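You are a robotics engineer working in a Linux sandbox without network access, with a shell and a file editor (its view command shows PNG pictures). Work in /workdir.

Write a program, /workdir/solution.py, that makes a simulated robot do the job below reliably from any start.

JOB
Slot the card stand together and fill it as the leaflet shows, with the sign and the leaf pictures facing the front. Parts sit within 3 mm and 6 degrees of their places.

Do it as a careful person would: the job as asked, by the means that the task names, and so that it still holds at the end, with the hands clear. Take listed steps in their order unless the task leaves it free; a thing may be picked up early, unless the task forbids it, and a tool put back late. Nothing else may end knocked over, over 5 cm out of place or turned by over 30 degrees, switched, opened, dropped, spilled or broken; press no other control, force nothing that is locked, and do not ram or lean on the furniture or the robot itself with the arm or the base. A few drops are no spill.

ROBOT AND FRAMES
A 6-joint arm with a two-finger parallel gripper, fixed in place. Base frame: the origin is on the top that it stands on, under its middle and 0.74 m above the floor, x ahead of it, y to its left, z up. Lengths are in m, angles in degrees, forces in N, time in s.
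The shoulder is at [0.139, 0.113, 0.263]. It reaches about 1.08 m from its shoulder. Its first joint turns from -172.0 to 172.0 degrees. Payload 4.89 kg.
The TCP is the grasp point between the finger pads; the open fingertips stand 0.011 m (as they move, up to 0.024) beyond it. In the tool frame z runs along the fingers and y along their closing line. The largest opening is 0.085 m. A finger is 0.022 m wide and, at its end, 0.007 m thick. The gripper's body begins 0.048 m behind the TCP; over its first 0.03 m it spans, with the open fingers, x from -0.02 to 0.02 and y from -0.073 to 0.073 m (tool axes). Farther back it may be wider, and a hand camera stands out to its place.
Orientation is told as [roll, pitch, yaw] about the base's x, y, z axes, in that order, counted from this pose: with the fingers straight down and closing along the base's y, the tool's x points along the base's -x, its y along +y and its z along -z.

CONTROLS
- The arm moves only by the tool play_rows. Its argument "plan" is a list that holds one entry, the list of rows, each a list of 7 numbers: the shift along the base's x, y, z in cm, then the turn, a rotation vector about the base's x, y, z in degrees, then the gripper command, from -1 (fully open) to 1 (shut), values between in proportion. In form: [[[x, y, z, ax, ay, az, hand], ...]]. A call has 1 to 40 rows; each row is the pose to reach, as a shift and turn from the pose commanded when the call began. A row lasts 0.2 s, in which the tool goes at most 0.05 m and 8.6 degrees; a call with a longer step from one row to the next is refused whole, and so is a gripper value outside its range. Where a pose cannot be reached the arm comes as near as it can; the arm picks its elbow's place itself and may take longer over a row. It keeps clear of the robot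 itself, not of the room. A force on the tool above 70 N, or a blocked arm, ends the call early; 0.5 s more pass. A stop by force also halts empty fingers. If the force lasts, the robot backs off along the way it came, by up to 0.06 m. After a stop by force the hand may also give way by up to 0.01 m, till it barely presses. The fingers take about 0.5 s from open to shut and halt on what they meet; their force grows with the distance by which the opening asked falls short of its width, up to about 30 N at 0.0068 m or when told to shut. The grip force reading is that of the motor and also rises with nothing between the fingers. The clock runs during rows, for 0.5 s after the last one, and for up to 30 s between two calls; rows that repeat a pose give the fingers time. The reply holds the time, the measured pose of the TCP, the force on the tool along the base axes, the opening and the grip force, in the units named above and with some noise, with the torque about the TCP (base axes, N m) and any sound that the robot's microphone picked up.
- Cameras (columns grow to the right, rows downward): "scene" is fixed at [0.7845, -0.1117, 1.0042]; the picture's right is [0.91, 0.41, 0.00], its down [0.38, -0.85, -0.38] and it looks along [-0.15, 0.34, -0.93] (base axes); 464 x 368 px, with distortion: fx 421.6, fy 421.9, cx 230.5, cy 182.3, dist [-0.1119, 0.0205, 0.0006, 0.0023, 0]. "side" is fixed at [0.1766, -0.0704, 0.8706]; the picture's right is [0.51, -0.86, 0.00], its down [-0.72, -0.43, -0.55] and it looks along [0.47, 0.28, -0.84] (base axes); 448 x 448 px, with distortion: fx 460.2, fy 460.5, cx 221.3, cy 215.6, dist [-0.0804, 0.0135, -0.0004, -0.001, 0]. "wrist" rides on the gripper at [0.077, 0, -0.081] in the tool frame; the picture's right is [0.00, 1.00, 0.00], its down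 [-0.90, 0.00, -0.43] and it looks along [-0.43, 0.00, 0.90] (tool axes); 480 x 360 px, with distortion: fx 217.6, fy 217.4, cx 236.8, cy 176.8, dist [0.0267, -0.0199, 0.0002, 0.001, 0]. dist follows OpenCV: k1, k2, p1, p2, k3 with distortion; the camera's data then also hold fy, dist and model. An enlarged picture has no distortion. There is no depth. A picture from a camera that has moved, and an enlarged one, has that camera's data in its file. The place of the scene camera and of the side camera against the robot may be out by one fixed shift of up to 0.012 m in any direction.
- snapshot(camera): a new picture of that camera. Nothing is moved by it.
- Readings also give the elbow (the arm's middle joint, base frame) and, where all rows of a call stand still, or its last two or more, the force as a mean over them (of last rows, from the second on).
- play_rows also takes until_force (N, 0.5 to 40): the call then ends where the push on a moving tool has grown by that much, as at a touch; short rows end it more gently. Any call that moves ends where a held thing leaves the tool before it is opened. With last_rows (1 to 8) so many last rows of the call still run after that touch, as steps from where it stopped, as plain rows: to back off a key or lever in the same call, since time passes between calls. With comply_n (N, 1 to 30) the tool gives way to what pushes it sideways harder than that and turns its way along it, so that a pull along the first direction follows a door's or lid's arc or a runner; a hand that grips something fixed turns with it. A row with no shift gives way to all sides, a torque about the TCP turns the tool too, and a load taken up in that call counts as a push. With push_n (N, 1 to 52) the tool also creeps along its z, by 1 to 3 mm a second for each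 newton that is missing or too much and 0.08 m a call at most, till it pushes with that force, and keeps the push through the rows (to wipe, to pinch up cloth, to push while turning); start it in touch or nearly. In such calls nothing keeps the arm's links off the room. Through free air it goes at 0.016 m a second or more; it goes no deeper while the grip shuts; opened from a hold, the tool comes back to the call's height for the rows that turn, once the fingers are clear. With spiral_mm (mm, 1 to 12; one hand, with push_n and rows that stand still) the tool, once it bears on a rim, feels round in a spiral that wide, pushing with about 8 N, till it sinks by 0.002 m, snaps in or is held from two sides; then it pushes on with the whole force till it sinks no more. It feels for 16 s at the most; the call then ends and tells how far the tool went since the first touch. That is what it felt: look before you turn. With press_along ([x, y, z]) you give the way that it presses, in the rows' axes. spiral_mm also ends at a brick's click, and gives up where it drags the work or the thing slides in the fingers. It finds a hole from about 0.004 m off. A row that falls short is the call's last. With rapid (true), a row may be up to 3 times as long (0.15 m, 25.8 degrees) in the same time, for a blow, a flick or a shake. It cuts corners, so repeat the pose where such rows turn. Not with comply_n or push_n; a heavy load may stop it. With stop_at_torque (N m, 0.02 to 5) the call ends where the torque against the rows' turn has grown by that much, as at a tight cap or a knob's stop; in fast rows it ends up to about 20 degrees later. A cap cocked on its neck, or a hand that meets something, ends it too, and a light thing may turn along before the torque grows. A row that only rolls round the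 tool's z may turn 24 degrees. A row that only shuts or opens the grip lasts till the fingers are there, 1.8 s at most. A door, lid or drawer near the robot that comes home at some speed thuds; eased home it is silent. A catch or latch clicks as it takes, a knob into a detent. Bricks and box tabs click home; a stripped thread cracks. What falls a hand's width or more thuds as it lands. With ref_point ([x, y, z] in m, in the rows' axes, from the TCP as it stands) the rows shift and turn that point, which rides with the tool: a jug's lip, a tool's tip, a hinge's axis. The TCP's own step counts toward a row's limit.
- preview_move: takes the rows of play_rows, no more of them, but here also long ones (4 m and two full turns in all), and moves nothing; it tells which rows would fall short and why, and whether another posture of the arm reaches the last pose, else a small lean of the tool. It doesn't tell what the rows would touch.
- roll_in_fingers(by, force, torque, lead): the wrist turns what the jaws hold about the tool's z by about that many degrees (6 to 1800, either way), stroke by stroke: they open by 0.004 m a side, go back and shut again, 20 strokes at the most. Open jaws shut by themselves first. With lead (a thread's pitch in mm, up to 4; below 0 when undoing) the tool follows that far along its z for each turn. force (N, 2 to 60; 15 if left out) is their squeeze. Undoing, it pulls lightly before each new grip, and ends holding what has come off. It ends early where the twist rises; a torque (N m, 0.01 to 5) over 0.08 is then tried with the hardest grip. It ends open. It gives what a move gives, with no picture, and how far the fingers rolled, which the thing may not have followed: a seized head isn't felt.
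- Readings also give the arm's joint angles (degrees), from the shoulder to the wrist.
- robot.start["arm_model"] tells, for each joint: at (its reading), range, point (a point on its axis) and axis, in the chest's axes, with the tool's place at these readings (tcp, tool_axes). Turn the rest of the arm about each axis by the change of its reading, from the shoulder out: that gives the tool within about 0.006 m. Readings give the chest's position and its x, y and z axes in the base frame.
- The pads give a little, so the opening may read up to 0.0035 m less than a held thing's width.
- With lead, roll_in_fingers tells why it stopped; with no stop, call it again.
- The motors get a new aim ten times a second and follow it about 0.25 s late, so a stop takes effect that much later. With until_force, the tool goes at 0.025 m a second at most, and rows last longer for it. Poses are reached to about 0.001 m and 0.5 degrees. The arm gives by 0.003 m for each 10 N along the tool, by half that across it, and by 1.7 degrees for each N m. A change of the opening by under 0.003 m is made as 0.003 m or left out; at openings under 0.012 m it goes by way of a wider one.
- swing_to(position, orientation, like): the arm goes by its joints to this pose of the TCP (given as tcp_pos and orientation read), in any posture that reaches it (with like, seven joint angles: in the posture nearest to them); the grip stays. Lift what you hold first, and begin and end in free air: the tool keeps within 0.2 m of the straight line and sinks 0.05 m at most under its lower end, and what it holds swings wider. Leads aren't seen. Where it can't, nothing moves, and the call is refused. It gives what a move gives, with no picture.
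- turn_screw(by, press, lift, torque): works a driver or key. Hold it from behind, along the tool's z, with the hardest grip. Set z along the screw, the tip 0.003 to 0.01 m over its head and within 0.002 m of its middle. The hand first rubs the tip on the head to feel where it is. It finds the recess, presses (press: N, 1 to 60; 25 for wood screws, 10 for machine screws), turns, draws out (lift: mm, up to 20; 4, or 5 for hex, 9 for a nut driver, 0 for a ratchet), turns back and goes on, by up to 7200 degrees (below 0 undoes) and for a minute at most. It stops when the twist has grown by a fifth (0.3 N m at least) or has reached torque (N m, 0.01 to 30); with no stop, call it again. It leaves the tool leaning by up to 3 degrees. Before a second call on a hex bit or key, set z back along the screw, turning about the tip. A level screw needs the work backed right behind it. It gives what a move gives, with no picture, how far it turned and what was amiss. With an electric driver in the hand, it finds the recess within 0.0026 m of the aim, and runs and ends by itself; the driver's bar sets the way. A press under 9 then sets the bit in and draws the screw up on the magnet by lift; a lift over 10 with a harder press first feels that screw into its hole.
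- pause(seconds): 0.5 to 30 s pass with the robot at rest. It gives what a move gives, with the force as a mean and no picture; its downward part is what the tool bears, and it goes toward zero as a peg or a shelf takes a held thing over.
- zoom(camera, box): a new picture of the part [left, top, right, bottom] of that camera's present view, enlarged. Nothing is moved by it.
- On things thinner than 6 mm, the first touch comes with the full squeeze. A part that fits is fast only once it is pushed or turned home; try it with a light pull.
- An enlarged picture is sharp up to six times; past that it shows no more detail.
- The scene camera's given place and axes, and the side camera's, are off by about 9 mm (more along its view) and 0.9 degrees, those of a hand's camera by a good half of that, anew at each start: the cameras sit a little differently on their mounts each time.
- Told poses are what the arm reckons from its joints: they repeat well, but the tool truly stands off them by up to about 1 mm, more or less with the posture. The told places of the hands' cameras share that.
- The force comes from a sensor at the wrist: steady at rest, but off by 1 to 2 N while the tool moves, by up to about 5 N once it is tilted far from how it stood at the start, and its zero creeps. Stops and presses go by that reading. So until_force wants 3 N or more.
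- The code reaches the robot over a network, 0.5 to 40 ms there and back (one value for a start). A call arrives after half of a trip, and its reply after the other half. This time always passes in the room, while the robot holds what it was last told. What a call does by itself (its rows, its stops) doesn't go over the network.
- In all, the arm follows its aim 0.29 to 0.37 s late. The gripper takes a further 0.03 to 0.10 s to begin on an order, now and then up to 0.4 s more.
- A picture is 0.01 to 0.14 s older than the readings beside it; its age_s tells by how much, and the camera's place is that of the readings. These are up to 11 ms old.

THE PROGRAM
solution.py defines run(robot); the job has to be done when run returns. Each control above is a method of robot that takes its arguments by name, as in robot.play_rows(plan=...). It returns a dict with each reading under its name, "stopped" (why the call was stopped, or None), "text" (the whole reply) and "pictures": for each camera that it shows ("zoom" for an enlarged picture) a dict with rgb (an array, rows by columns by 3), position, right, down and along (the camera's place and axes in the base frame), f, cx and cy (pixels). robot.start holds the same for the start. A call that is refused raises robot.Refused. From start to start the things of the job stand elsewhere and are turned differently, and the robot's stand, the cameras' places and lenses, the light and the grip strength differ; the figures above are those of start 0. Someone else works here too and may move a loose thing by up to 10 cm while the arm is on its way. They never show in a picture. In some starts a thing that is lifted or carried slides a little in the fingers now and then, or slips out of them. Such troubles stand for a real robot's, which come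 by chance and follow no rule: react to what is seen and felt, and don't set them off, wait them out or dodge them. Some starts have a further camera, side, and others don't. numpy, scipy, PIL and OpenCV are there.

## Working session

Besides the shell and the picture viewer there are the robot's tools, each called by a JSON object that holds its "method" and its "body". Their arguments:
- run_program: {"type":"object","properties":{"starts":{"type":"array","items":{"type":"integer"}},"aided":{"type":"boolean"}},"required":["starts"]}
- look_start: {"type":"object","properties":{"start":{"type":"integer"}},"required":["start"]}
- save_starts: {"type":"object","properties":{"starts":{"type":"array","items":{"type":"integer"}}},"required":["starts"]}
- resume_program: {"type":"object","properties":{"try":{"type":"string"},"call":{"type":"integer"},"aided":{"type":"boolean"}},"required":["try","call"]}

Start 0 reads:
clock: 0.0
tcp_pos: [0.5268, -0.1612, 0.298]
orientation: [0.0, 0.0, 0.0]
force: [0.0, 0.0, 0.0]
moment: [0.0, 0.0, 0.0]
width: 0.0851
finger_force: 0.1
joint angles: [-34.8, 1.6, 0.0, 110.5, 112.2, 90.0, -34.9]
elbow: [0.0738, -0.001, 0.6879]
chest position: [0.0001, 0.0001, 0.2632]
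chest axes: [[1.0, 0.0, 0.0], [0.0, 1.0, 0.0], [0.0, 0.0, 1.0]]
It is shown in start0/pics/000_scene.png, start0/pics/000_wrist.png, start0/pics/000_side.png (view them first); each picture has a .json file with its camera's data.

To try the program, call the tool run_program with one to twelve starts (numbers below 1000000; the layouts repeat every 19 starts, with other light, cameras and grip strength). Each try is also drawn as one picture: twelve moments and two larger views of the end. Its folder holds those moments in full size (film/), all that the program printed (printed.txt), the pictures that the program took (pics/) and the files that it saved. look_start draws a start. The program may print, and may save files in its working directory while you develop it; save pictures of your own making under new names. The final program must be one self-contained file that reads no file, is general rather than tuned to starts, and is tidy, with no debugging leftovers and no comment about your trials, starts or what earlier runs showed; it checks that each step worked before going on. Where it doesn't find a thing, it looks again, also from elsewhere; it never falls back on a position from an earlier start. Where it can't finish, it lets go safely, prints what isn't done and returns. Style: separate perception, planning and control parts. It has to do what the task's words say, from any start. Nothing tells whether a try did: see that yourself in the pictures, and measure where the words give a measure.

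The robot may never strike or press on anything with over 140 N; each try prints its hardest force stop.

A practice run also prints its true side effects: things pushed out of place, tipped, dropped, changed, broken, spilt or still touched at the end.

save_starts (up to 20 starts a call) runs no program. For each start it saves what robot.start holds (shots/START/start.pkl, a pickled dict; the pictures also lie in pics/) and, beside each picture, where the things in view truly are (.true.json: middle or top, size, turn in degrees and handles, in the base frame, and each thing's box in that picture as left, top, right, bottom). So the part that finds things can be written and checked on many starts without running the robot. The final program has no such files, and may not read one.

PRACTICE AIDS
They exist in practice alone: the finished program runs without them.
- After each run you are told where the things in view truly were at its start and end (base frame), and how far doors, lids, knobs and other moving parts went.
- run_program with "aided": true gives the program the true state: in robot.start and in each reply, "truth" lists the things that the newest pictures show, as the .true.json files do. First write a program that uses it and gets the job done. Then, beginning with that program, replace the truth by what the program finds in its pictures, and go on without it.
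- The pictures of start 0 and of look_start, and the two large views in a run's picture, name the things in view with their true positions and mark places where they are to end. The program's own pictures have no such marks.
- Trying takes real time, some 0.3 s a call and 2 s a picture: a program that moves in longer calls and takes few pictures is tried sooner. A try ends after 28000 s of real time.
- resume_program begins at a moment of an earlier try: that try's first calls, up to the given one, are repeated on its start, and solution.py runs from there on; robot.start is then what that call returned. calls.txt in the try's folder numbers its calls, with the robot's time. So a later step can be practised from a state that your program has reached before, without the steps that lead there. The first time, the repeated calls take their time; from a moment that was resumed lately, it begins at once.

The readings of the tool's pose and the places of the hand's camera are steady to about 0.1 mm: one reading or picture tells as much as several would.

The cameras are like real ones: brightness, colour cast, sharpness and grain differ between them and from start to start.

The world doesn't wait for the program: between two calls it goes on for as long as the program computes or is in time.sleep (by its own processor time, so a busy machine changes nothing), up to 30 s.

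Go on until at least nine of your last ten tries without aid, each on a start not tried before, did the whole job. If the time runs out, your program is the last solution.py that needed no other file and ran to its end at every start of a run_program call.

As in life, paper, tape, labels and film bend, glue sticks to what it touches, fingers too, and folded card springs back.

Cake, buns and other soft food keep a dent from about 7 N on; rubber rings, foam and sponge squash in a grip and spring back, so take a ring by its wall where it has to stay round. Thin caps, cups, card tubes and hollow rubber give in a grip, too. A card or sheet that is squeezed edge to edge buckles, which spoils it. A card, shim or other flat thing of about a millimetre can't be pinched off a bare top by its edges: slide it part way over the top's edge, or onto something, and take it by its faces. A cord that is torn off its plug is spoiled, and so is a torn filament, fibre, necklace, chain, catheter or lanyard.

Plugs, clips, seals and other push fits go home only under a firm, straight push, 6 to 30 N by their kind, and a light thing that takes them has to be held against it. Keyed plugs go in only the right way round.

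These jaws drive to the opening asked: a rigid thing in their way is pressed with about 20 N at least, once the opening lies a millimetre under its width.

```bash
cd /workdir; ls -laR . | head -50; cat start0/pics/*.json; nproc; free -g; python3 -V; pip list 2>/dev/null
```

```text
.:
total 16
drwxr-xr-x  4 agent agent 4096 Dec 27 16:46 .
drwxr-xr-x 22 root  root  4096 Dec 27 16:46 ..
drwxr-xr-x  2 agent agent 4096 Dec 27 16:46 pics
drwxr-xr-x  3 agent agent 4096 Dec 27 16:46 start0

./pics:
total 8
drwxr-xr-x 2 agent agent 4096 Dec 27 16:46 .
drwxr-xr-x 4 agent agent 4096 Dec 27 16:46 ..

./start0:
total 12
drwxr-xr-x 3 agent agent 4096 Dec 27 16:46 .
drwxr-xr-x 4 agent agent 4096 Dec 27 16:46 ..
drwxr-xr-x 2 agent agent 4096 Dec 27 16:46 pics

./start0/pics:
total 896
drwxr-xr-x 2 agent agent   4096 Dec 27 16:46 .
drwxr-xr-x 3 agent agent   4096 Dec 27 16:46 ..
-rw-r--r-- 1 agent agent    273 Jan  1  1970 000_scene.json
-rw-r--r-- 1 agent agent 318764 Jan  1  1970 000_scene.png
-rw-r--r-- 1 agent agent    276 Jan  1  1970 000_side.json
-rw-r--r-- 1 agent agent 335584 Jan  1  1970 000_side.png
-rw-r--r-- 1 agent agent    275 Jan  1  1970 000_wrist.json
-rw-r--r-- 1 agent agent 237970 Jan  1  1970 000_wrist.png
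{"position": [0.7845, -0.1117, 1.0042], "right": [0.9117, 0.411, 0.0], "down": [0.3809, -0.8451, -0.3752], "along": [-0.1542, 0.342, -0.927], "f": 421.6, "cx": 230.5, "cy": 182.3, "fy": 421.9, "dist": [-0.1119, 0.0205, 0.0006, 0.0023, 0], "model": "radial", "age_s": 0.043}{"position": [0.1766, -0.0704, 0.8706], "right": [0.5141, -0.8577, 0.0], "down": [-0.719, -0.431, -0.5452], "along": [0.4676, 0.2803, -0.8383], "f": 460.2, "cx": 221.3, "cy": 215.6, "fy": 460.5, "dist": [-0.0804, 0.0135, -0.0004, -0.001, 0], "model": "radial", "age_s": 0.082}{"position": [0.4488, -0.1621, 0.3796], "right": [-0.0007, 1.0, -0.0005], "down": [0.9023, 0.0008, 0.4313], "along": [0.4313, -0.0002, -0.9023], "f": 217.6, "cx": 236.8, "cy": 176.8, "fy": 217.4, "dist": [0.0267, -0.0199, 0.0002, 0.001, 0], "model": "radial", "age_s": 0.031}2
               total        used        free      shared  buff/cache   available
Mem:               3           0           3           0           0           3
Swap:              0           0           0
Python 3.13.15
```

View /workdir/start0/pics/000_scene.png

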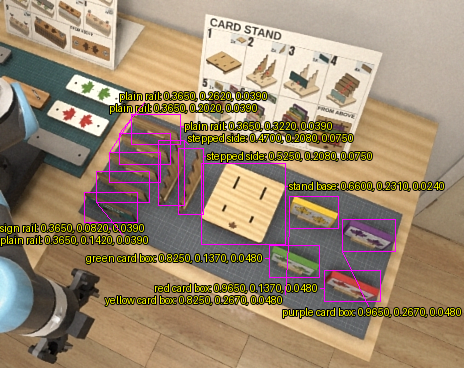

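View /workdir/start0/pics/000_wrist.png

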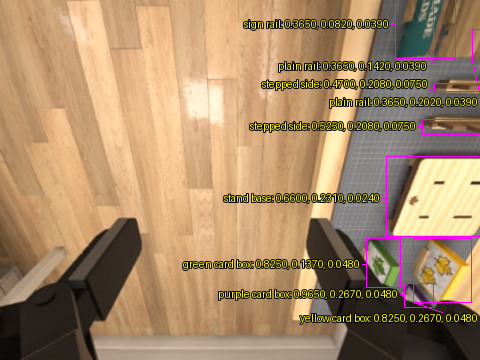

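View /workdir/start0/pics/000_side.png

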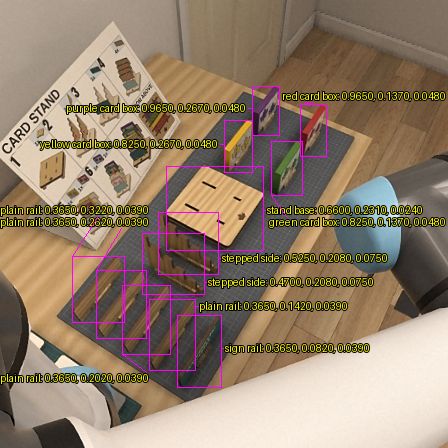

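{"method": "save_starts", "body": {"starts": [0,1,2,3,4,5,6,7,8,9,10,11,12,13,14,15,16,17,18]}}

```text
shots/0: start.pkl, pics/000_scene.true.json, pics/000_wrist.true.json, pics/000_side.true.json
shots/1: start.pkl, pics/000_scene.true.json, pics/000_wrist.true.json, pics/000_side.true.json
shots/2: start.pkl, pics/000_scene.true.json, pics/000_wrist.true.json, pics/000_side.true.json
shots/3: start.pkl, pics/000_scene.true.json, pics/000_wrist.true.json, pics/000_side.true.json
shots/4: start.pkl, pics/000_scene.true.json, pics/000_wrist.true.json, pics/000_side.true.json
shots/5: start.pkl, pics/000_scene.true.json, pics/000_wrist.true.json, pics/000_side.true.json
shots/6: start.pkl, pics/000_scene.true.json, pics/000_wrist.true.json, pics/000_side.true.json
shots/7: start.pkl, pics/000_scene.true.json, pics/000_wrist.true.json, pics/000_side.true.json
shots/8: start.pkl, pics/000_scene.true.json, pics/000_wrist.true.json, pics/000_side.true.json
shots/9: start.pkl, pics/000_scene.true.json, pics/000_wrist.true.json, pics/000_side.true.json
shots/10: start.pkl, pics/000_scene.true.json, pics/000_wrist.true.json, pics/000_side.true.json
shots/11: start.pkl, pics/000_scene.true.json, pics/000_wrist.true.json, pics/000_side.true.json
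shots/12: start.pkl, pics/000_scene.true.json, pics/000_wrist.true.json, pics/000_side.true.json
shots/13: start.pkl, pics/000_scene.true.json, pics/000_wrist.true.json, pics/000_side.true.json
shots/14: start.pkl, pics/000_scene.true.json, pics/000_wrist.true.json, pics/000_side.true.json
shots/15: start.pkl, pics/000_scene.true.json, pics/000_wrist.true.json, pics/000_side.true.json
shots/16: start.pkl, pics/000_scene.true.json, pics/000_wrist.true.json, pics/000_side.true.json
shots/17: start.pkl, pics/000_scene.true.json, pics/000_wrist.true.json, pics/000_side.true.json
shots/18: start.pkl, pics/000_scene.true.json, pics/000_wrist.true.json, pics/000_side.true.json
```

```bash
cd /workdir; ls -R shots | head -40; python3 -c "
import cv2, numpy, scipy, PIL; print(cv2.__version__, numpy.__version__, scipy.__version__, PIL.__version__)"; python3 -m pip list 2>/dev/null; ls $(python3 -c "import numpy,os;print(os.path.dirname(os.path.dirname(numpy.__file__)))"); which gcc g++ cc
```

```text
shots:
0
1
10
11
12
13
14
15
16
17
18
2
3
4
5
6
7
8
9

shots/0:
pics
start.pkl

shots/0/pics:
000_scene.json
000_scene.png
000_scene.true.json
000_side.json
000_side.png
000_side.true.json
000_wrist.json
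000_wrist.png
000_wrist.true.json

shots/1:
pics
start.pkl

4.12.0 2.3.5 1.16.1 12.3.0
OpenGL
PIL
__pycache__
absl
absl_py-2.2.2.dist-info
etils
etils-1.12.0.dist-info
fsspec
fsspec-2024.12.0.dist-info
glfw
glfw-2.10.0.dist-info
importlib_resources
importlib_resources-6.4.4.dist-info
mujoco
mujoco-3.10.0.dist-info
mujoco.libs
numpy
numpy-2.3.5.dist-info
numpy.libs
pillow-12.3.0.dist-info
pillow.libs
pyopengl-3.1.10.dist-info
scipy
scipy-1.16.1.dist-info
scipy.libs
typing_extensions-4.15.0.dist-info
typing_extensions.py
zipp
zipp-3.21.0.dist-infowhich: no gcc in (/usr/local/sbin:/usr/local/bin:/usr/sbin:/usr/bin:/sbin:/bin)
which: no g++ in (/usr/local/sbin:/usr/local/bin:/usr/sbin:/usr/bin:/sbin:/bin)
which: no cc in (/usr/local/sbin:/usr/local/bin:/usr/sbin:/usr/bin:/sbin:/bin)
```

```bash
cd /workdir; cat shots/0/pics/000_scene.true.json; echo; python3 -c "
import pickle
s=pickle.load(open('shots/0/start.pkl','rb'))
for k,v in s.items():
    if k=='pictures':
        for c,p in v.items(): print(c,{a:(b if a!='rgb' else b.shape) for a,b in p.items()})
    else: print(k,repr(v))
"
```

```text
{"time_s": 0.0, "things": [{"name": "stand base", "centre": [0.66, 0.231, 0.024], "size": [0.16, 0.163, 0.03], "yaw": 0.0, "tilt": 0, "foot_top_z": [0.009, 0.039], "box": [201, 163, 285, 244]}, {"name": "stepped side", "centre": [0.525, 0.208, 0.075], "size": [0.006, 0.13, 0.132], "yaw": 0.0, "tilt": 0, "foot_top_z": [0.009, 0.141], "box": [178, 148, 203, 214]}, {"name": "stepped side", "centre": [0.47, 0.208, 0.075], "size": [0.006, 0.13, 0.132], "yaw": 0.0, "tilt": 0, "foot_top_z": [0.009, 0.141], "box": [158, 140, 184, 205]}, {"name": "sign rail", "centre": [0.365, 0.082, 0.039], "size": [0.136, 0.006, 0.06], "yaw": 0.0, "tilt": 0, "foot_top_z": [0.009, 0.069], "box": [84, 192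, 137, 222]}, {"name": "plain rail", "centre": [0.365, 0.142, 0.039], "size": [0.136, 0.006, 0.06], "yaw": 0.0, "tilt": 0, "foot_top_z": [0.009, 0.069], "box": [96, 171, 149, 202]}, {"name": "plain rail", "centre": [0.365, 0.202, 0.039], "size": [0.136, 0.006, 0.06], "yaw": 0.0, "tilt": 0, "foot_top_z": [0.009, 0.069], "box": [109, 152, 160, 182]}, {"name": "plain rail", "centre": [0.365, 0.262, 0.039], "size": [0.136, 0.006, 0.06], "yaw": 0.0, "tilt": 0, "foot_top_z": [0.009, 0.069], "box": [119, 133, 170, 164]}, {"name": "plain rail", "centre": [0.365, 0.322, 0.039], "size": [0.136, 0.006, 0.06], "yaw": 0.0, "tilt": 0, "foot_top_z": [0.009, 0.069], "box": [131, 114, 180, 144]}, {"name": "red card box", "centre": [0.965, 0.137, 0.048], "size": [0.108, 0.015, 0.078], "yaw": 0.0, "tilt": 0, "foot_top_z": [0.009, 0.087], "box": [324, 270, 380, 301]}, {"name": "yellow card box", "centre": [0.825, 0.267, 0.048], "size": [0.108, 0.015, 0.078], "yaw": 0.0, "tilt": 0, "foot_top_z": [0.009, 0.087], "box": [289, 196, 338, 228]}, {"name": "green card box", "centre": [0.825, 0.137, 0.048], "size": [0.108, 0.015, 0.078], "yaw": 0.0, "tilt": 0, "foot_top_z": [0.009, 0.087], "box": [269, 245, 319, 277]}, {"name": "purple card box", "centre": [0.965, 0.267, 0.048], "size": [0.108, 0.015, 0.078], "yaw": 0.0, "tilt": 0, "foot_top_z": [0.009, 0.087], "box": [342, 219, 395, 251]}]}
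stopped None
text 'clock: 0.0\ntcp_pos: [0.5268, -0.1612, 0.298]\norientation: [0.0, 0.0, 0.0]\nforce: [0.0, 0.0, 0.0]\nmoment: [0.0, 0.0, 0.0]\nwidth: 0.0851\nfinger_force: 0.1\njoint angles: [-34.8, 1.6, 0.0, 110.5, 112.2, 90.0, -34.9]\nelbow: [0.0738, -0.001, 0.6879]\nchest position: [0.0001, 0.0001, 0.2632]\nchest axes: [[1.0, 0.0, 0.0], [0.0, 1.0, 0.0], [0.0, 0.0, 1.0]]'
clock 0.0
tcp_pos [0.5268, -0.1612, 0.298]
orientation [0.0, 0.0, 0.0]
force [0.0, 0.0, 0.0]
moment [0.0, 0.0, 0.0]
width 0.0851
finger_force 0.1
joint angles [-34.8, 1.6, 0.0, 110.5, 112.2, 90.0, -34.9]
elbow [0.0738, -0.001, 0.6879]
chest position [0.0001, 0.0001, 0.2632]
chest axes [[1.0, 0.0, 0.0], [0.0, 1.0, 0.0], [0.0, 0.0, 1.0]]
scene {'position': array([ 0.7845, -0.1117,  1.0042]), 'right': array([0.9117, 0.411 , 0.    ]), 'down': array([ 0.3809, -0.8451, -0.3752]), 'along': array([-0.1542,  0.342 , -0.927 ]), 'f': 421.6, 'cx': 230.5, 'cy': 182.3, 'fy': 421.9, 'dist': array([-0.1119,  0.0205,  0.0006,  0.0023,  0.    ]), 'model': 'radial', 'age_s': 0.043, 'rgb': (368, 464, 3)}
wrist {'position': array([ 0.4488, -0.1621,  0.3796]), 'right': array([-7.e-04,  1.e+00, -5.e-04]), 'down': array([9.023e-01, 8.000e-04, 4.313e-01]), 'along': array([ 4.313e-01, -2.000e-04, -9.023e-01]), 'f': 217.6, 'cx': 236.8, 'cy': 176.8, 'fy': 217.4, 'dist': array([ 0.0267, -0.0199,  0.0002,  0.001 ,  0.    ]), 'model': 'radial', 'age_s': 0.031, 'rgb': (360, 480, 3)}
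side {'position': array([ 0.1766, -0.0704,  0.8706]), 'right': array([ 0.5141, -0.8577,  0.    ]), 'down': array([-0.719 , -0.431 , -0.5452]), 'along': array([ 0.4676,  0.2803, -0.8383]), 'f': 460.2, 'cx': 221.3, 'cy': 215.6, 'fy': 460.5, 'dist': array([-0.0804,  0.0135, -0.0004, -0.001 ,  0.    ]), 'model': 'radial', 'age_s': 0.082, 'rgb': (448, 448, 3)}
arm_model {'at': [-34.84, 1.63, 0.0, 110.53, 112.19, 90.0, -34.89], 'range': [[-170.0, 170.0], [-95.0, 112.0], [0.0, 0.0], [2.0, 164.0], [-66.0, 273.0], [-170.0, 170.0], [-175.0, 175.0]], 'point': [[0.06, 0.0, 0.0], [0.1388, 0.1133, 0.0], [0.1388, 0.1133, 0.0], [0.0739, -0.0012, 0.4249], [0.3719, -0.2086, 0.277], [0.4444, -0.1043, 0.277], [0.5266, -0.1615, 0.1771]], 'axis': [[0.0, 0.0, 1.0], [0.5713, 0.8208, 0.0], [0.0, 0.0, 0.0], [0.5713, 0.8208, 0.0], [-0.5713, -0.8208, 0.0], [-0.8208, 0.5713, -0.0006], [0.0005, -0.0003, -1.0]], 'slides': [False, False, False, False, False, False, False], 'tcp': [0.5266, -0.1615, 0.035], 'tool_axes': [[-1.0, -0.0009, -0.0005], [-0.0009, 1.0, -0.0003], [0.0005, -0.0003, -1.0]]}
```

```bash
cd /workdir; python3 -c "
import cv2,numpy as np
ims=[cv2.imread(f'shots/{i}/pics/000_scene.png') for i in range(19)]
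print([i.shape for i in ims])
ims=[cv2.resize(i,(464,368)) for i in ims]+[np.zeros((368,464,3),np.uint8)]
for k in range(2):
    rows=[np.hstack(ims[k*12+r*4:k*12+r*4+4]) for r in range(3 if k==0 else 2)]
    cv2.imwrite(f'pics/all{k}.png',np.vstack(rows))
"
```

```text
[(368, 464, 3), (368, 464, 3), (368, 464, 3), (368, 464, 3), (368, 464, 3), (368, 464, 3), (368, 464, 3), (368, 464, 3), (368, 464, 3), (368, 464, 3), (368, 464, 3), (368, 464, 3), (368, 464, 3), (368, 464, 3), (368, 464, 3), (368, 464, 3), (368, 464, 3), (368, 464, 3), (368, 464, 3)]
```

View /workdir/pics/all0.png

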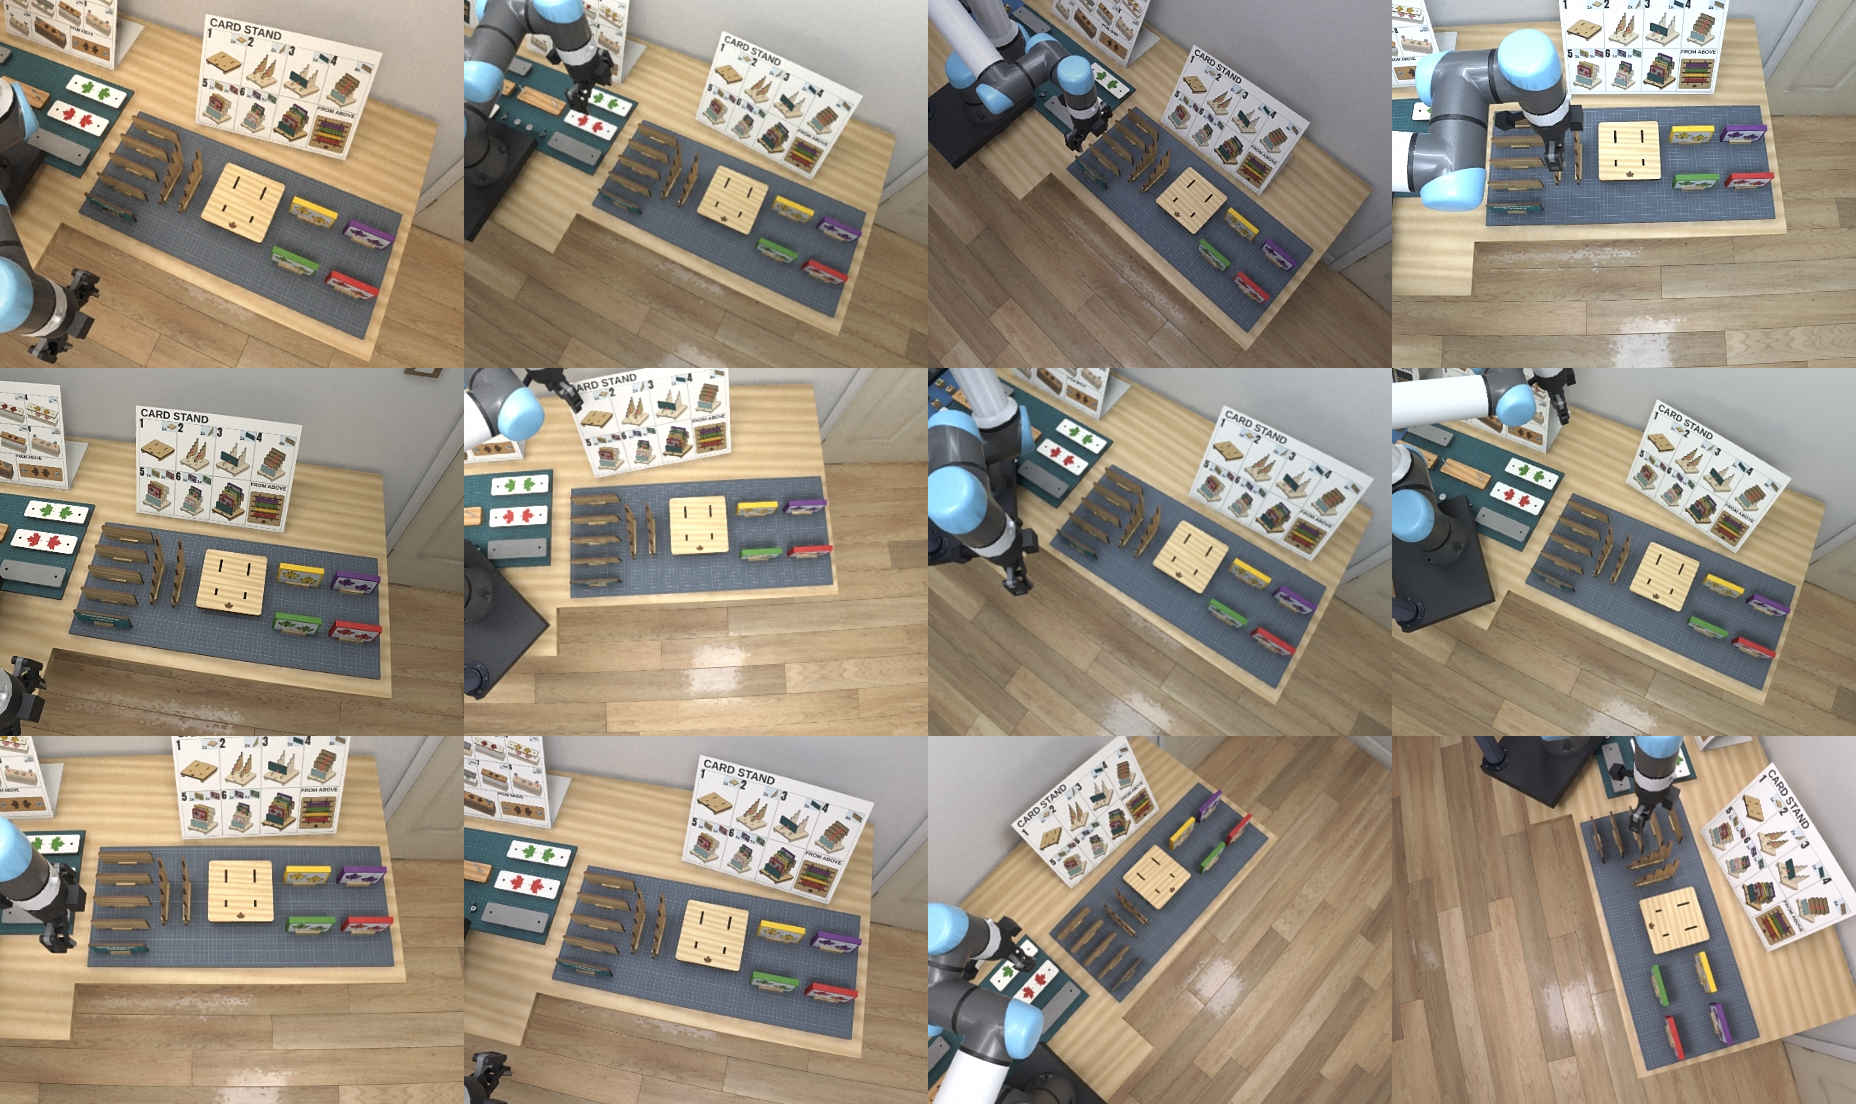

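View /workdir/pics/all1.png

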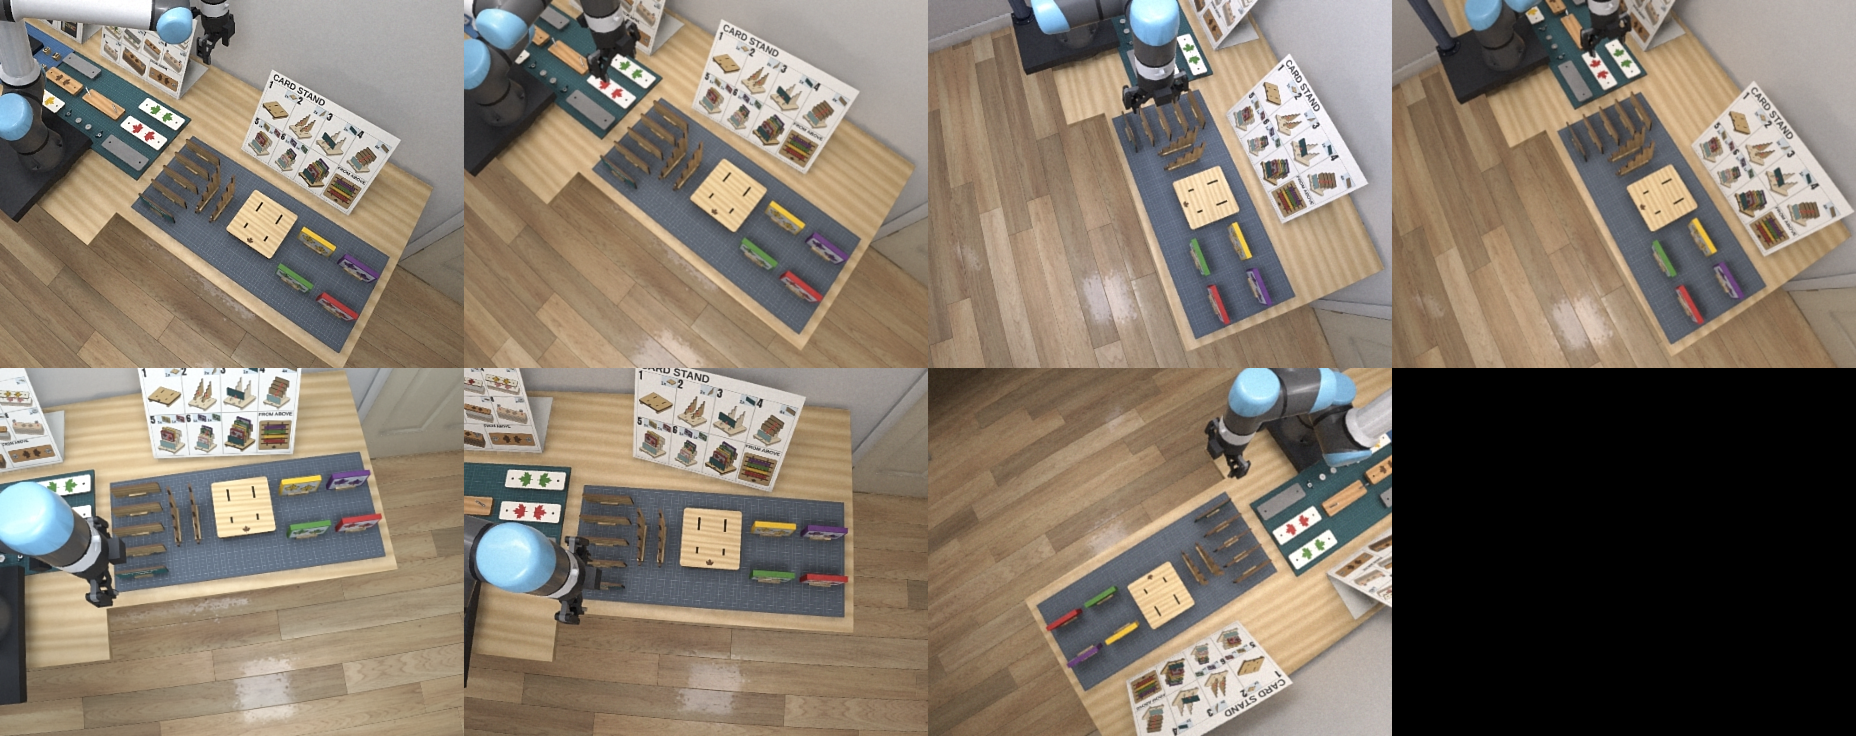

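```bash
cd /workdir; python3 -c "
import json,pickle,glob,numpy as np
np.set_printoptions(precision=3,suppress=True)
for i in range(19):
    s=pickle.load(open(f'shots/{i}/start.pkl','rb'))
    print(i,s['tcp_pos'],s['orientation'],s['chest position'],list(s['pictures']),s['pictures']['scene']['position'],s['pictures']['scene']['along'])
    t=json.load(open(f'shots/{i}/pics/000_scene.true.json'))['things']
    print('   ','; '.join('%s %s %s'%(x['name'].split()[0],x['centre'][:2],x['yaw']) for x in t))
"
```

```text
0 [0.5268, -0.1612, 0.298] [0.0, 0.0, 0.0] [0.0001, 0.0001, 0.2632] ['scene', 'wrist', 'side'] [ 0.784 -0.112  1.004] [-0.154  0.342 -0.927]
    stand [0.66, 0.231] 0.0; stepped [0.525, 0.208] 0.0; stepped [0.47, 0.208] 0.0; sign [0.365, 0.082] 0.0; plain [0.365, 0.142] 0.0; plain [0.365, 0.202] 0.0; plain [0.365, 0.262] 0.0; plain [0.365, 0.322] 0.0; red [0.965, 0.137] 0.0; yellow [0.825, 0.267] 0.0; green [0.825, 0.137] 0.0; purple [0.965, 0.267] 0.0
1 [0.3885, 0.2223, 0.3311] [0.0, 0.0, 0.0] [-0.0, -0.0002, 0.2631] ['scene', 'wrist', 'side'] [ 0.819 -0.139  1.022] [-0.167  0.345 -0.924]
    stand [0.76, 0.231] 0.0; stepped [0.625, 0.208] 0.0; stepped [0.57, 0.208] 0.0; sign [0.465, 0.082] 0.0; plain [0.465, 0.142] 0.0; plain [0.465, 0.202] 0.0; plain [0.465, 0.262] 0.0; plain [0.465, 0.322] 0.0; red [1.065, 0.137] 0.0; yellow [0.925, 0.267] 0.0; green [0.925, 0.137] 0.0; purple [1.065, 0.267] 0.0; felt [0.237, 0.177] 0.0; red [0.237, 0.275] 0.0; green [0.237, 0.373] 0.0; wing [0.108, 0.18] 90.0
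2 [0.4919, 0.0997, 0.2722] [0.0, 0.0, -0.1] [-0.0001, -0.0001, 0.2629] ['scene', 'wrist', 'side'] [ 1.025 -0.23   1.333] [-0.262  0.289 -0.921]
    stand [0.76, 0.23] 0.0; stepped [0.625, 0.208] 0.0; stepped [0.57, 0.208] 0.0; sign [0.465, 0.082] 0.0; plain [0.465, 0.142] 0.0; plain [0.465, 0.202] 0.0; plain [0.465, 0.262] 0.0; plain [0.465, 0.322] 0.0; red [1.065, 0.137] 0.0; yellow [0.925, 0.267] 0.0; green [0.925, 0.137] 0.0; purple [1.065, 0.267] 0.0; felt [0.237, 0.177] 0.0; grey [0.76, 0.207] 0.0; red [0.237, 0.275] 0.0; green [0.237, 0.373] 0.0
3 [0.6185, 0.1465, 0.3063] [0.0, 0.0, -0.1] [0.0, 0.0001, 0.2631] ['scene', 'wrist', 'side'] [ 0.735 -0.152  1.014] [ 0.007  0.292 -0.956]
    stand [0.76, 0.23] 0.0; stepped [0.625, 0.208] 0.0; stepped [0.57, 0.208] 0.0; sign [0.465, 0.082] 0.0; plain [0.465, 0.142] 0.0; plain [0.465, 0.202] 0.0; plain [0.465, 0.262] 0.0; plain [0.465, 0.322] 0.0; red [1.065, 0.137] 0.0; yellow [0.925, 0.267] 0.0; green [0.925, 0.137] 0.0; purple [1.065, 0.267] 0.0; grey [0.76, 0.207] 0.0
4 [0.4355, -0.1828, 0.3118] [0.0, 0.0, 0.0] [0.0, 0.0001, 0.263] ['scene', 'wrist', 'side'] [ 0.746 -0.23   0.99 ] [-0.062  0.479 -0.875]
    stand [0.71, 0.23] 0.0; stepped [0.575, 0.208] 0.0; stepped [0.52, 0.208] 0.0; sign [0.415, 0.082] 0.0; plain [0.415, 0.142] 0.0; plain [0.415, 0.202] 0.0; plain [0.415, 0.262] 0.0; plain [0.415, 0.322] 0.0; red [1.015, 0.137] 0.0; yellow [0.875, 0.267] 0.0; green [0.875, 0.137] 0.0; purple [1.015, 0.267] 0.0
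5 [0.5954, 0.0698, 0.3143] [-0.1, 0.0, 0.0] [-0.0001, 0.0001, 0.2629] ['scene', 'wrist', 'side'] [ 0.433 -0.494  1.063] [ 0.124  0.116 -0.986]
    stand [0.63, -0.322] -45.0; stepped [0.518, -0.243] -45.0; stepped [0.479, -0.204] -45.0; sign [0.316, -0.22] -45.0; plain [0.358, -0.177] -45.0; plain [0.4, -0.135] -45.0; plain [0.443, -0.092] -45.0; plain [0.485, -0.049] -45.0; red [0.78, -0.603] -45.0; yellow [0.773, -0.412] -45.0; green [0.681, -0.505] -45.0; purple [0.872, -0.511] -45.0; card [0.76, -0.035] -37.0; green [0.361, 0.167] -45.0; red [0.291, 0.098] -45.0
6 [0.2515, -0.3648, 0.3406] [0.0, 0.0, 0.0] [0.0001, 0.0, 0.2628] ['scene', 'wrist', 'side'] [ 0.463 -0.614  1.024] [ 0.064  0.329 -0.942]
    stand [0.624, -0.316] -44.0; stepped [0.511, -0.239] -44.0; stepped [0.471, -0.201] -44.0; sign [0.308, -0.22] -44.0; plain [0.35, -0.176] -44.0; plain [0.391, -0.133] -44.0; plain [0.433, -0.09] -44.0; plain [0.474, -0.046] -44.0; red [0.78, -0.595] -44.0; yellow [0.769, -0.404] -44.0; green [0.679, -0.498] -44.0; purple [0.87, -0.501] -44.0
7 [0.5016, 0.1529, 0.3099] [0.0, 0.0, 0.0] [-0.0, -0.0, 0.2632] ['scene', 'wrist', 'side'] [ 0.439 -0.523  1.115] [ 0.107  0.275 -0.955]
    stand [0.636, -0.311] -45.0; stepped [0.524, -0.231] -45.0; stepped [0.486, -0.192] -45.0; sign [0.322, -0.207] -45.0; plain [0.365, -0.165] -45.0; plain [0.407, -0.122] -45.0; plain [0.45, -0.08] -45.0; plain [0.492, -0.038] -45.0; red [0.784, -0.593] -45.0; yellow [0.778, -0.402] -45.0; green [0.686, -0.494] -45.0; purple [0.877, -0.502] -45.0; green [0.361, 0.167] -45.0; red [0.291, 0.098] -45.0; leaf [0.346, 0.452] -45.0; felt [0.222, 0.028] -45.0
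8 [0.4476, 0.0694, 0.3068] [0.0, 0.0, -0.1] [-0.0001, 0.0001, 0.2629] ['scene', 'wrist', 'side'] [ 0.741 -0.174  1.01 ] [-0.002  0.318 -0.948]
    stand [0.76, 0.23] 0.0; stepped [0.625, 0.208] 0.0; stepped [0.57, 0.208] 0.0; sign [0.465, 0.082] 0.0; plain [0.465, 0.142] 0.0; plain [0.465, 0.202] 0.0; plain [0.465, 0.262] 0.0; plain [0.465, 0.322] 0.0; red [1.065, 0.137] 0.0; yellow [0.925, 0.267] 0.0; green [0.925, 0.137] 0.0; purple [1.065, 0.267] 0.0; felt [0.237, 0.177] 0.0; red [0.237, 0.275] 0.0
9 [0.4832, -0.2179, 0.3554] [-0.1, 0.0, 0.0] [0.0002, 0.0001, 0.2629] ['scene', 'wrist', 'side'] [ 0.788 -0.116  1.05 ] [-0.071  0.347 -0.935]
    stand [0.76, 0.23] 0.0; stepped [0.625, 0.208] 0.0; stepped [0.57, 0.208] 0.0; sign [0.465, 0.082] 0.0; plain [0.465, 0.142] 0.0; plain [0.465, 0.202] 0.0; plain [0.465, 0.262] 0.0; plain [0.465, 0.322] 0.0; red [1.065, 0.137] 0.0; yellow [0.925, 0.267] 0.0; green [0.925, 0.137] 0.0; purple [1.065, 0.267] 0.0
10 [0.3551, 0.2823, 0.3291] [0.0, 0.2, 0.0] [0.0002, 0.0001, 0.2628] ['scene', 'wrist', 'side'] [0.516 0.001 1.027] [ 0.149  0.134 -0.98 ]
    stand [0.763, 0.22] -1.0; stepped [0.628, 0.199] -1.0; stepped [0.573, 0.2] -1.0; sign [0.466, 0.075] -1.0; plain [0.467, 0.135] -1.0; plain [0.468, 0.195] -1.0; plain [0.468, 0.255] -1.0; plain [0.469, 0.315] -1.0; red [1.067, 0.122] -1.0; yellow [0.928, 0.254] -1.0; green [0.927, 0.124] -1.0; purple [1.068, 0.252] -1.0; red [0.237, 0.275] 0.0; green [0.237, 0.373] 0.0; felt [0.237, 0.177] 0.0; wing [0.108, 0.18] 90.0
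11 [0.4548, -0.1966, 0.2897] [-0.1, 0.1, 0.0] [0.0001, 0.0, 0.263] ['scene', 'wrist', 'side'] [ 0.625 -0.567  1.026] [-0.101  0.176 -0.979]
    stand [0.625, -0.324] -44.0; stepped [0.512, -0.246] -44.0; stepped [0.473, -0.208] -44.0; sign [0.31, -0.225] -44.0; plain [0.351, -0.182] -44.0; plain [0.393, -0.139] -44.0; plain [0.435, -0.096] -44.0; plain [0.477, -0.053] -44.0; red [0.778, -0.603] -44.0; yellow [0.768, -0.413] -44.0; green [0.678, -0.506] -44.0; purple [0.869, -0.51] -44.0; grey [0.608, -0.341] -44.0; card [0.787, -0.065] -34.0; felt [0.222, 0.028] -45.0; red [0.291, 0.098] -45.0
12 [0.4002, 0.5025, 0.3118] [0.0, 0.0, 0.1] [0.0, -0.0, 0.2629] ['scene', 'wrist', 'side'] [ 0.875 -0.125  1.075] [-0.246  0.352 -0.903]
    stand [0.76, 0.23] 0.0; stepped [0.625, 0.208] 0.0; stepped [0.57, 0.208] 0.0; sign [0.465, 0.082] 0.0; plain [0.465, 0.142] 0.0; plain [0.465, 0.202] 0.0; plain [0.465, 0.262] 0.0; plain [0.465, 0.322] 0.0; red [1.065, 0.137] 0.0; yellow [0.925, 0.267] 0.0; green [0.925, 0.137] 0.0; purple [1.065, 0.267] 0.0; green [0.237, 0.373] 0.0; red [0.237, 0.275] 0.0; card [0.761, 0.518] -1.0; leaf [0.025, 0.564] 0.0
13 [0.398, 0.2208, 0.3253] [0.0, -0.1, 0.0] [-0.0001, -0.0001, 0.2631] ['scene', 'wrist', 'side'] [ 0.882 -0.11   1.015] [-0.222  0.279 -0.934]
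    stand [0.761, 0.22] 0.0; stepped [0.626, 0.198] 0.0; stepped [0.571, 0.198] 0.0; sign [0.466, 0.072] 0.0; plain [0.466, 0.132] 0.0; plain [0.466, 0.192] 0.0; plain [0.466, 0.252] 0.0; plain [0.466, 0.312] 0.0; red [1.066, 0.127] 0.0; yellow [0.926, 0.257] 0.0; green [0.926, 0.127] 0.0; purple [1.066, 0.257] 0.0; felt [0.237, 0.177] 0.0; red [0.237, 0.275] 0.0; green [0.237, 0.373] 0.0; wing [0.108, 0.18] 90.0
14 [0.574, 0.1187, 0.3598] [0.0, 0.1, -0.1] [0.0, -0.0001, 0.263] ['scene', 'wrist', 'side'] [0.94  0.004 1.029] [-0.247  0.09  -0.965]
    stand [0.76, 0.217] 1.0; stepped [0.625, 0.191] 1.0; stepped [0.57, 0.189] 1.0; sign [0.469, 0.061] 1.0; plain [0.467, 0.121] 1.0; plain [0.465, 0.181] 1.0; plain [0.464, 0.241] 1.0; plain [0.462, 0.301] 1.0; red [1.067, 0.131] 1.0; yellow [0.924, 0.258] 1.0; green [0.927, 0.128] 1.0; purple [1.064, 0.261] 1.0; grey [0.76, 0.193] 1.0
15 [0.3574, 0.2592, 0.2667] [0.1, 0.0, 0.1] [0.0001, 0.0, 0.263] ['scene', 'wrist', 'side'] [ 0.968 -0.03   1.01 ] [-0.285  0.172 -0.943]
    stand [0.764, 0.214] -1.0; stepped [0.629, 0.194] -1.0; stepped [0.574, 0.195] -1.0; sign [0.466, 0.071] -1.0; plain [0.467, 0.131] -1.0; plain [0.469, 0.191] -1.0; plain [0.47, 0.251] -1.0; plain [0.471, 0.311] -1.0; red [1.067, 0.113] -1.0; yellow [0.93, 0.246] -1.0; green [0.927, 0.117] -1.0; purple [1.07, 0.243] -1.0; red [0.237, 0.275] 0.0; felt [0.237, 0.177] 0.0; green [0.237, 0.373] 0.0; wing [0.108, 0.18] 90.0
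16 [0.4818, 0.0236, 0.3629] [0.1, 0.0, 0.0] [0.0001, -0.0, 0.2629] ['scene', 'wrist', 'side'] [ 0.693 -0.139  1.023] [ 0.035  0.248 -0.968]
    stand [0.76, 0.231] 0.0; stepped [0.625, 0.208] 0.0; stepped [0.57, 0.208] 0.0; sign [0.465, 0.082] 0.0; plain [0.465, 0.142] 0.0; plain [0.465, 0.202] 0.0; plain [0.465, 0.262] 0.0; plain [0.465, 0.322] 0.0; red [1.065, 0.137] 0.0; yellow [0.925, 0.267] 0.0; green [0.925, 0.137] 0.0; purple [1.065, 0.267] 0.0; felt [0.237, 0.177] 0.0
17 [0.5233, 0.0525, 0.3709] [0.0, 0.0, 0.0] [0.0001, 0.0, 0.2631] ['scene', 'wrist', 'side'] [ 0.729 -0.017  1.077] [-0.014  0.172 -0.985]
    stand [0.76, 0.231] 0.0; stepped [0.625, 0.208] 0.0; stepped [0.57, 0.208] 0.0; sign [0.465, 0.082] 0.0; plain [0.465, 0.142] 0.0; plain [0.465, 0.202] 0.0; plain [0.465, 0.262] 0.0; plain [0.465, 0.322] 0.0; red [1.065, 0.137] 0.0; yellow [0.925, 0.267] 0.0; green [0.925, 0.137] 0.0; purple [1.065, 0.267] 0.0
18 [0.4505, 0.0175, 0.3081] [0.0, 0.1, 0.0] [0.0002, -0.0002, 0.2629] ['scene', 'wrist', 'side'] [0.766 0.213 1.058] [-0.065 -0.109 -0.992]
    stand [0.76, 0.231] 0.0; stepped [0.625, 0.208] 0.0; stepped [0.57, 0.208] 0.0; sign [0.465, 0.082] 0.0; plain [0.465, 0.142] 0.0; plain [0.465, 0.202] 0.0; plain [0.465, 0.262] 0.0; plain [0.465, 0.322] 0.0; red [1.065, 0.137] 0.0; yellow [0.925, 0.267] 0.0; green [0.925, 0.137] 0.0; purple [1.065, 0.267] 0.0; felt [0.237, 0.177] 0.0; red [0.237, 0.275] 0.0
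```

```bash
cd /workdir; cat > solution.py <<'EOF'
def run(robot):
    r = robot.zoom(camera="scene", box=[190, 10, 390, 165])
    print(r["text"]); print({k:(v if k!='rgb' else v.shape) for k,v in r["pictures"]["zoom"].items()})
    for b in ([195,35,290,90],[285,50,380,115],[190,75,285,145],[270,90,365,160]):
        robot.zoom(camera="scene", box=b)
    robot.zoom(camera="scene", box=[195,155,295,250])
    robot.zoom(camera="scene", box=[80,110,210,230])
    robot.zoom(camera="scene", box=[265,190,400,305])
    robot.zoom(camera="side", box=[135,195,235,300])
    robot.zoom(camera="side", box=[65,245,230,395])
    robot.zoom(camera="side", box=[215,80,335,200])
    r=robot.zoom(camera="side", box=[160,160,270,255])
    print(r)
EOF
```

```text
(no output)
```

{"method": "run_program", "body": {"starts": [0], "aided": true}}

```text
start 0: the program ran to its end; ended at 0 s after 12 calls; force stops 0; side effects: none; picture: runs/002_start0/film.png
truly, at the start (base frame, m): stand base middle [0.66, 0.231, 0.024], turned 0.0 degrees; stepped side middle [0.525, 0.208, 0.075], turned 0.0 degrees; stepped side middle [0.47, 0.208, 0.075], turned 0.0 degrees; sign rail middle [0.365, 0.082, 0.039], turned 0.0 degrees; plain rail middle [0.365, 0.142, 0.039], turned 0.0 degrees; plain rail middle [0.365, 0.202, 0.039], turned 0.0 degrees; plain rail middle [0.365, 0.262, 0.039], turned 0.0 degrees; plain rail middle [0.365, 0.322, 0.039], turned 0.0 degrees; red card box middle [0.965, 0.137, 0.048], turned 0.0 degrees; yellow card box middle [0.825, 0.267, 0.048], turned 0.0 degrees; green card box middle [0.825, 0.137, 0.048], turned 0.0 degrees; purple card box middle [0.965, 0.267, 0.048], turned 0.0 degrees
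truly, at the end (base frame, m): stand base middle [0.66, 0.231, 0.024], turned 0.0 degrees; stepped side middle [0.525, 0.208, 0.075], turned 0.0 degrees; stepped side middle [0.47, 0.208, 0.075], turned 0.0 degrees; sign rail middle [0.365, 0.082, 0.039], turned 0.0 degrees; plain rail middle [0.365, 0.142, 0.039], turned 0.0 degrees; plain rail middle [0.365, 0.202, 0.039], turned 0.0 degrees; plain rail middle [0.365, 0.262, 0.039], turned 0.0 degrees; plain rail middle [0.365, 0.322, 0.039], turned 0.0 degrees; red card box middle [0.965, 0.137, 0.048], turned 0.0 degrees; yellow card box middle [0.825, 0.267, 0.048], turned 0.0 degrees; green card box middle [0.825, 0.137, 0.048], turned 0.0 degrees; purple card box middle [0.965, 0.267, 0.048], turned 0.0 degrees
yaw': 0.0, 'tilt': 0, 'foot_top_z': [0.009, 0.069]}, {'name': 'plain rail', 'centre': [0.365, 0.142, 0.039], 'size': [0.136, 0.006, 0.06], 'yaw': 0.0, 'tilt': 0, 'foot_top_z': [0.009, 0.069]}, {'name': 'plain rail', 'centre': [0.365, 0.202, 0.039], 'size': [0.136, 0.006, 0.06], 'yaw': 0.0, 'tilt': 0, 'foot_top_z': [0.009, 0.069]}, {'name': 'plain rail', 'centre': [0.365, 0.262, 0.039], 'size': [0.136, 0.006, 0.06], 'yaw': 0.0, 'tilt': 0, 'foot_top_z': [0.009, 0.069]}, {'name': 'plain rail', 'centre': [0.365, 0.322, 0.039], 'size': [0.136, 0.006, 0.06], 'yaw': 0.0, 'tilt': 0, 'foot_top_z': [0.009, 0.069]}, {'name': 'red card box', 'centre': [0.965, 0.137, 0.048], 'size': [0.108, 0.015, 0.078], 'yaw': 0.0, 'tilt': 0, 'foot_top_z': [0.009, 0.087]}, {'name': 'yellow card box', 'centre': [0.825, 0.267, 0.048], 'size': [0.108, 0.015, 0.078], 'yaw': 0.0, 'tilt': 0, 'foot_top_z': [0.009, 0.087]}, {'name': 'green card box', 'centre': [0.825, 0.137, 0.048], 'size': [0.108, 0.015, 0.078], 'yaw': 0.0, 'tilt': 0, 'foot_top_z':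 [0.009, 0.087]}, {'name': 'purple card box', 'centre': [0.965, 0.267, 0.048], 'size': [0.108, 0.015, 0.078], 'yaw': 0.0, 'tilt': 0, 'foot_top_z': [0.009, 0.087]}], 'pictures': {'zoom': {'position': array([ 0.1766, -0.0704,  0.8706]), 'right': array([ 0.5141, -0.8577,  0.    ]), 'down': array([-0.719 , -0.431 , -0.5452]), 'along': array([ 0.4676,  0.2803, -0.8383]), 'f': 1869.7, 'cx': 249.4, 'cy': 256.9, 'age_s': 0.044, 'rgb': array([[[183, 163, 141],
        [ 90,  66,  45],
        [ 97,  74,  50],
        ...,
        [ 82,  80,  80],
        [ 85,  85,  84],
        [ 85,  85,  84]],

       [[ 77,  56,  33],
        [ 92,  70,  46],
        [100,  78,  52],
        ...,
        [ 79,  78,  78],
        [ 82,  82,  82],
        [ 83,  82,  83]],

       [[ 99,  75,  53],
        [100,  76,  50],
        [108,  84,  57],
        ...,
        [ 83,  82,  81],
        [ 82,  80,  80],
        [ 82,  80,  80]],

       ...,

       [[105,  75,  46],
        [111,  81,  51],
        [111,  81,  51],
        ...,
        [ 91,  89,  89],
        [ 88,  88,  88],
        [ 88,  89,  89]],

       [[104,  74,  44],
        [107,  79,  47],
        [108,  80,  49],
        ...,
        [ 90,  91,  90],
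        [ 89,  90,  88],
        [ 87,  89,  87]],

       [[107,  78,  46],
        [109,  81,  49],
        [109,  82,  50],
        ...,
        [ 87,  90,  89],
        [ 87,  90,  86],
        [ 87,  89,  86]]], shape=(448, 448, 3), dtype=uint8)}}}
```

```bash
cd /workdir; ls -R runs/002_start0 | head -70; cat runs/002_start0/calls.txt; head -c 1500 runs/002_start0/printed.txt; python3 -c "
import cv2,glob
for f in sorted(glob.glob('runs/002_start0/pics/*.png')): print(f,cv2.imread(f).shape)"
```

```text
runs/002_start0:
calls.txt
film
film.png
pics
printed.txt
solution.py

runs/002_start0/film:
00_0s.png
01_0s.png
02_0s.png
03_0s.png
04_0s.png
05_0s.png
06_0s.png
07_0s.png
08_0s.png
09_0s.png
10_0s.png
11_0s.png

runs/002_start0/pics:
000_scene.json
000_scene.png
000_side.json
000_side.png
000_wrist.json
000_wrist.png
001_zoom.json
001_zoom.png
002_zoom.json
002_zoom.png
003_zoom.json
003_zoom.png
004_zoom.json
004_zoom.png
005_zoom.json
005_zoom.png
006_zoom.json
006_zoom.png
007_zoom.json
007_zoom.png
008_zoom.json
008_zoom.png
009_zoom.json
009_zoom.png
010_zoom.json
010_zoom.png
011_zoom.json
011_zoom.png
012_zoom.json
012_zoom.png
1 0.0 s zoom
2 0.1 s zoom
3 0.1 s zoom
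4 0.1 s zoom
5 0.1 s zoom
6 0.1 s zoom
7 0.1 s zoom
8 0.2 s zoom
9 0.2 s zoom
10 0.2 s zoom
11 0.2 s zoom
12 0.2 s zoom
2.25 times; it has an f, cx and cy of its own
{'position': array([ 0.7845, -0.1117,  1.0042]), 'right': array([0.9117, 0.411 , 0.    ]), 'down': array([ 0.3809, -0.8451, -0.3752]), 'along': array([-0.1542,  0.342 , -0.927 ]), 'f': 948.6, 'cx': 93.3, 'cy': 406.7, 'age_s': 0.083, 'rgb': (374, 464, 3)}
{'stopped': None, 'text': '4.06 times; it has an f, cx and cy of its own', '4.06 times; it has an f, cx and cy of its own': '', 'truth': [{'name': 'stand base', 'centre': [0.66, 0.231, 0.024], 'size': [0.16, 0.163, 0.03], 'yaw': 0.0, 'tilt': 0, 'foot_top_z': [0.009, 0.039]}, {'name': 'stepped side', 'centre': [0.525, 0.208, 0.075], 'size': [0.006, 0.13, 0.132], 'yaw': 0.0, 'tilt': 0, 'foot_top_z': [0.009, 0.141]}, {'name': 'stepped side', 'centre': [0.47, 0.208, 0.075], 'size': [0.006, 0.13, 0.132], 'yaw': 0.0, 'tilt': 0, 'foot_top_z': [0.009, 0.141]}, {'name': 'sign rail', 'centre': [0.365, 0.082, 0.039], 'size': [0.136, 0.006, 0.06], 'yaw': 0.0, 'tilt': 0, 'foot_top_z': [0.009, 0.069]}, {'name': 'plain rail', 'centre': [0.365, 0.142, 0.039], 'size': [0.136, 0.006, 0.06], 'yaw': 0.0, 'tilt': 0, 'foot_top_z': [0.009, 0.069]}, {'name': 'plain rail', 'centre': [0.365, 0.202, 0.039], 'size': [0.136, 0.006, 0.06], 'yaw': 0.0, 'tilt': 0, 'foot_top_z': [0.009, 0.069]}, {'name': 'plain rail', 'centre': [0.365, 0.262, 0.039], 'size': [0.136, 0.006, 0.06], 'yaw': 0.0, 'tilt': 0, 'foot_top_z': [0.009, 0.069]}, {'name': 'plain rail', 'centre': [0.365, 0.322, 0.039], 'size': [0.136, 0.006, 0.runs/002_start0/pics/000_scene.png (368, 464, 3)
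runs/002_start0/pics/000_side.png (448, 448, 3)
runs/002_start0/pics/000_wrist.png (360, 480, 3)
runs/002_start0/pics/001_zoom.png (374, 464, 3)
runs/002_start0/pics/002_zoom.png (374, 464, 3)
runs/002_start0/pics/003_zoom.png (374, 464, 3)
runs/002_start0/pics/004_zoom.png (374, 464, 3)
runs/002_start0/pics/005_zoom.png (374, 464, 3)
runs/002_start0/pics/006_zoom.png (374, 464, 3)
runs/002_start0/pics/007_zoom.png (374, 464, 3)
runs/002_start0/pics/008_zoom.png (374, 464, 3)
runs/002_start0/pics/009_zoom.png (448, 448, 3)
runs/002_start0/pics/010_zoom.png (448, 448, 3)
runs/002_start0/pics/011_zoom.png (448, 448, 3)
runs/002_start0/pics/012_zoom.png (448, 448, 3)
```

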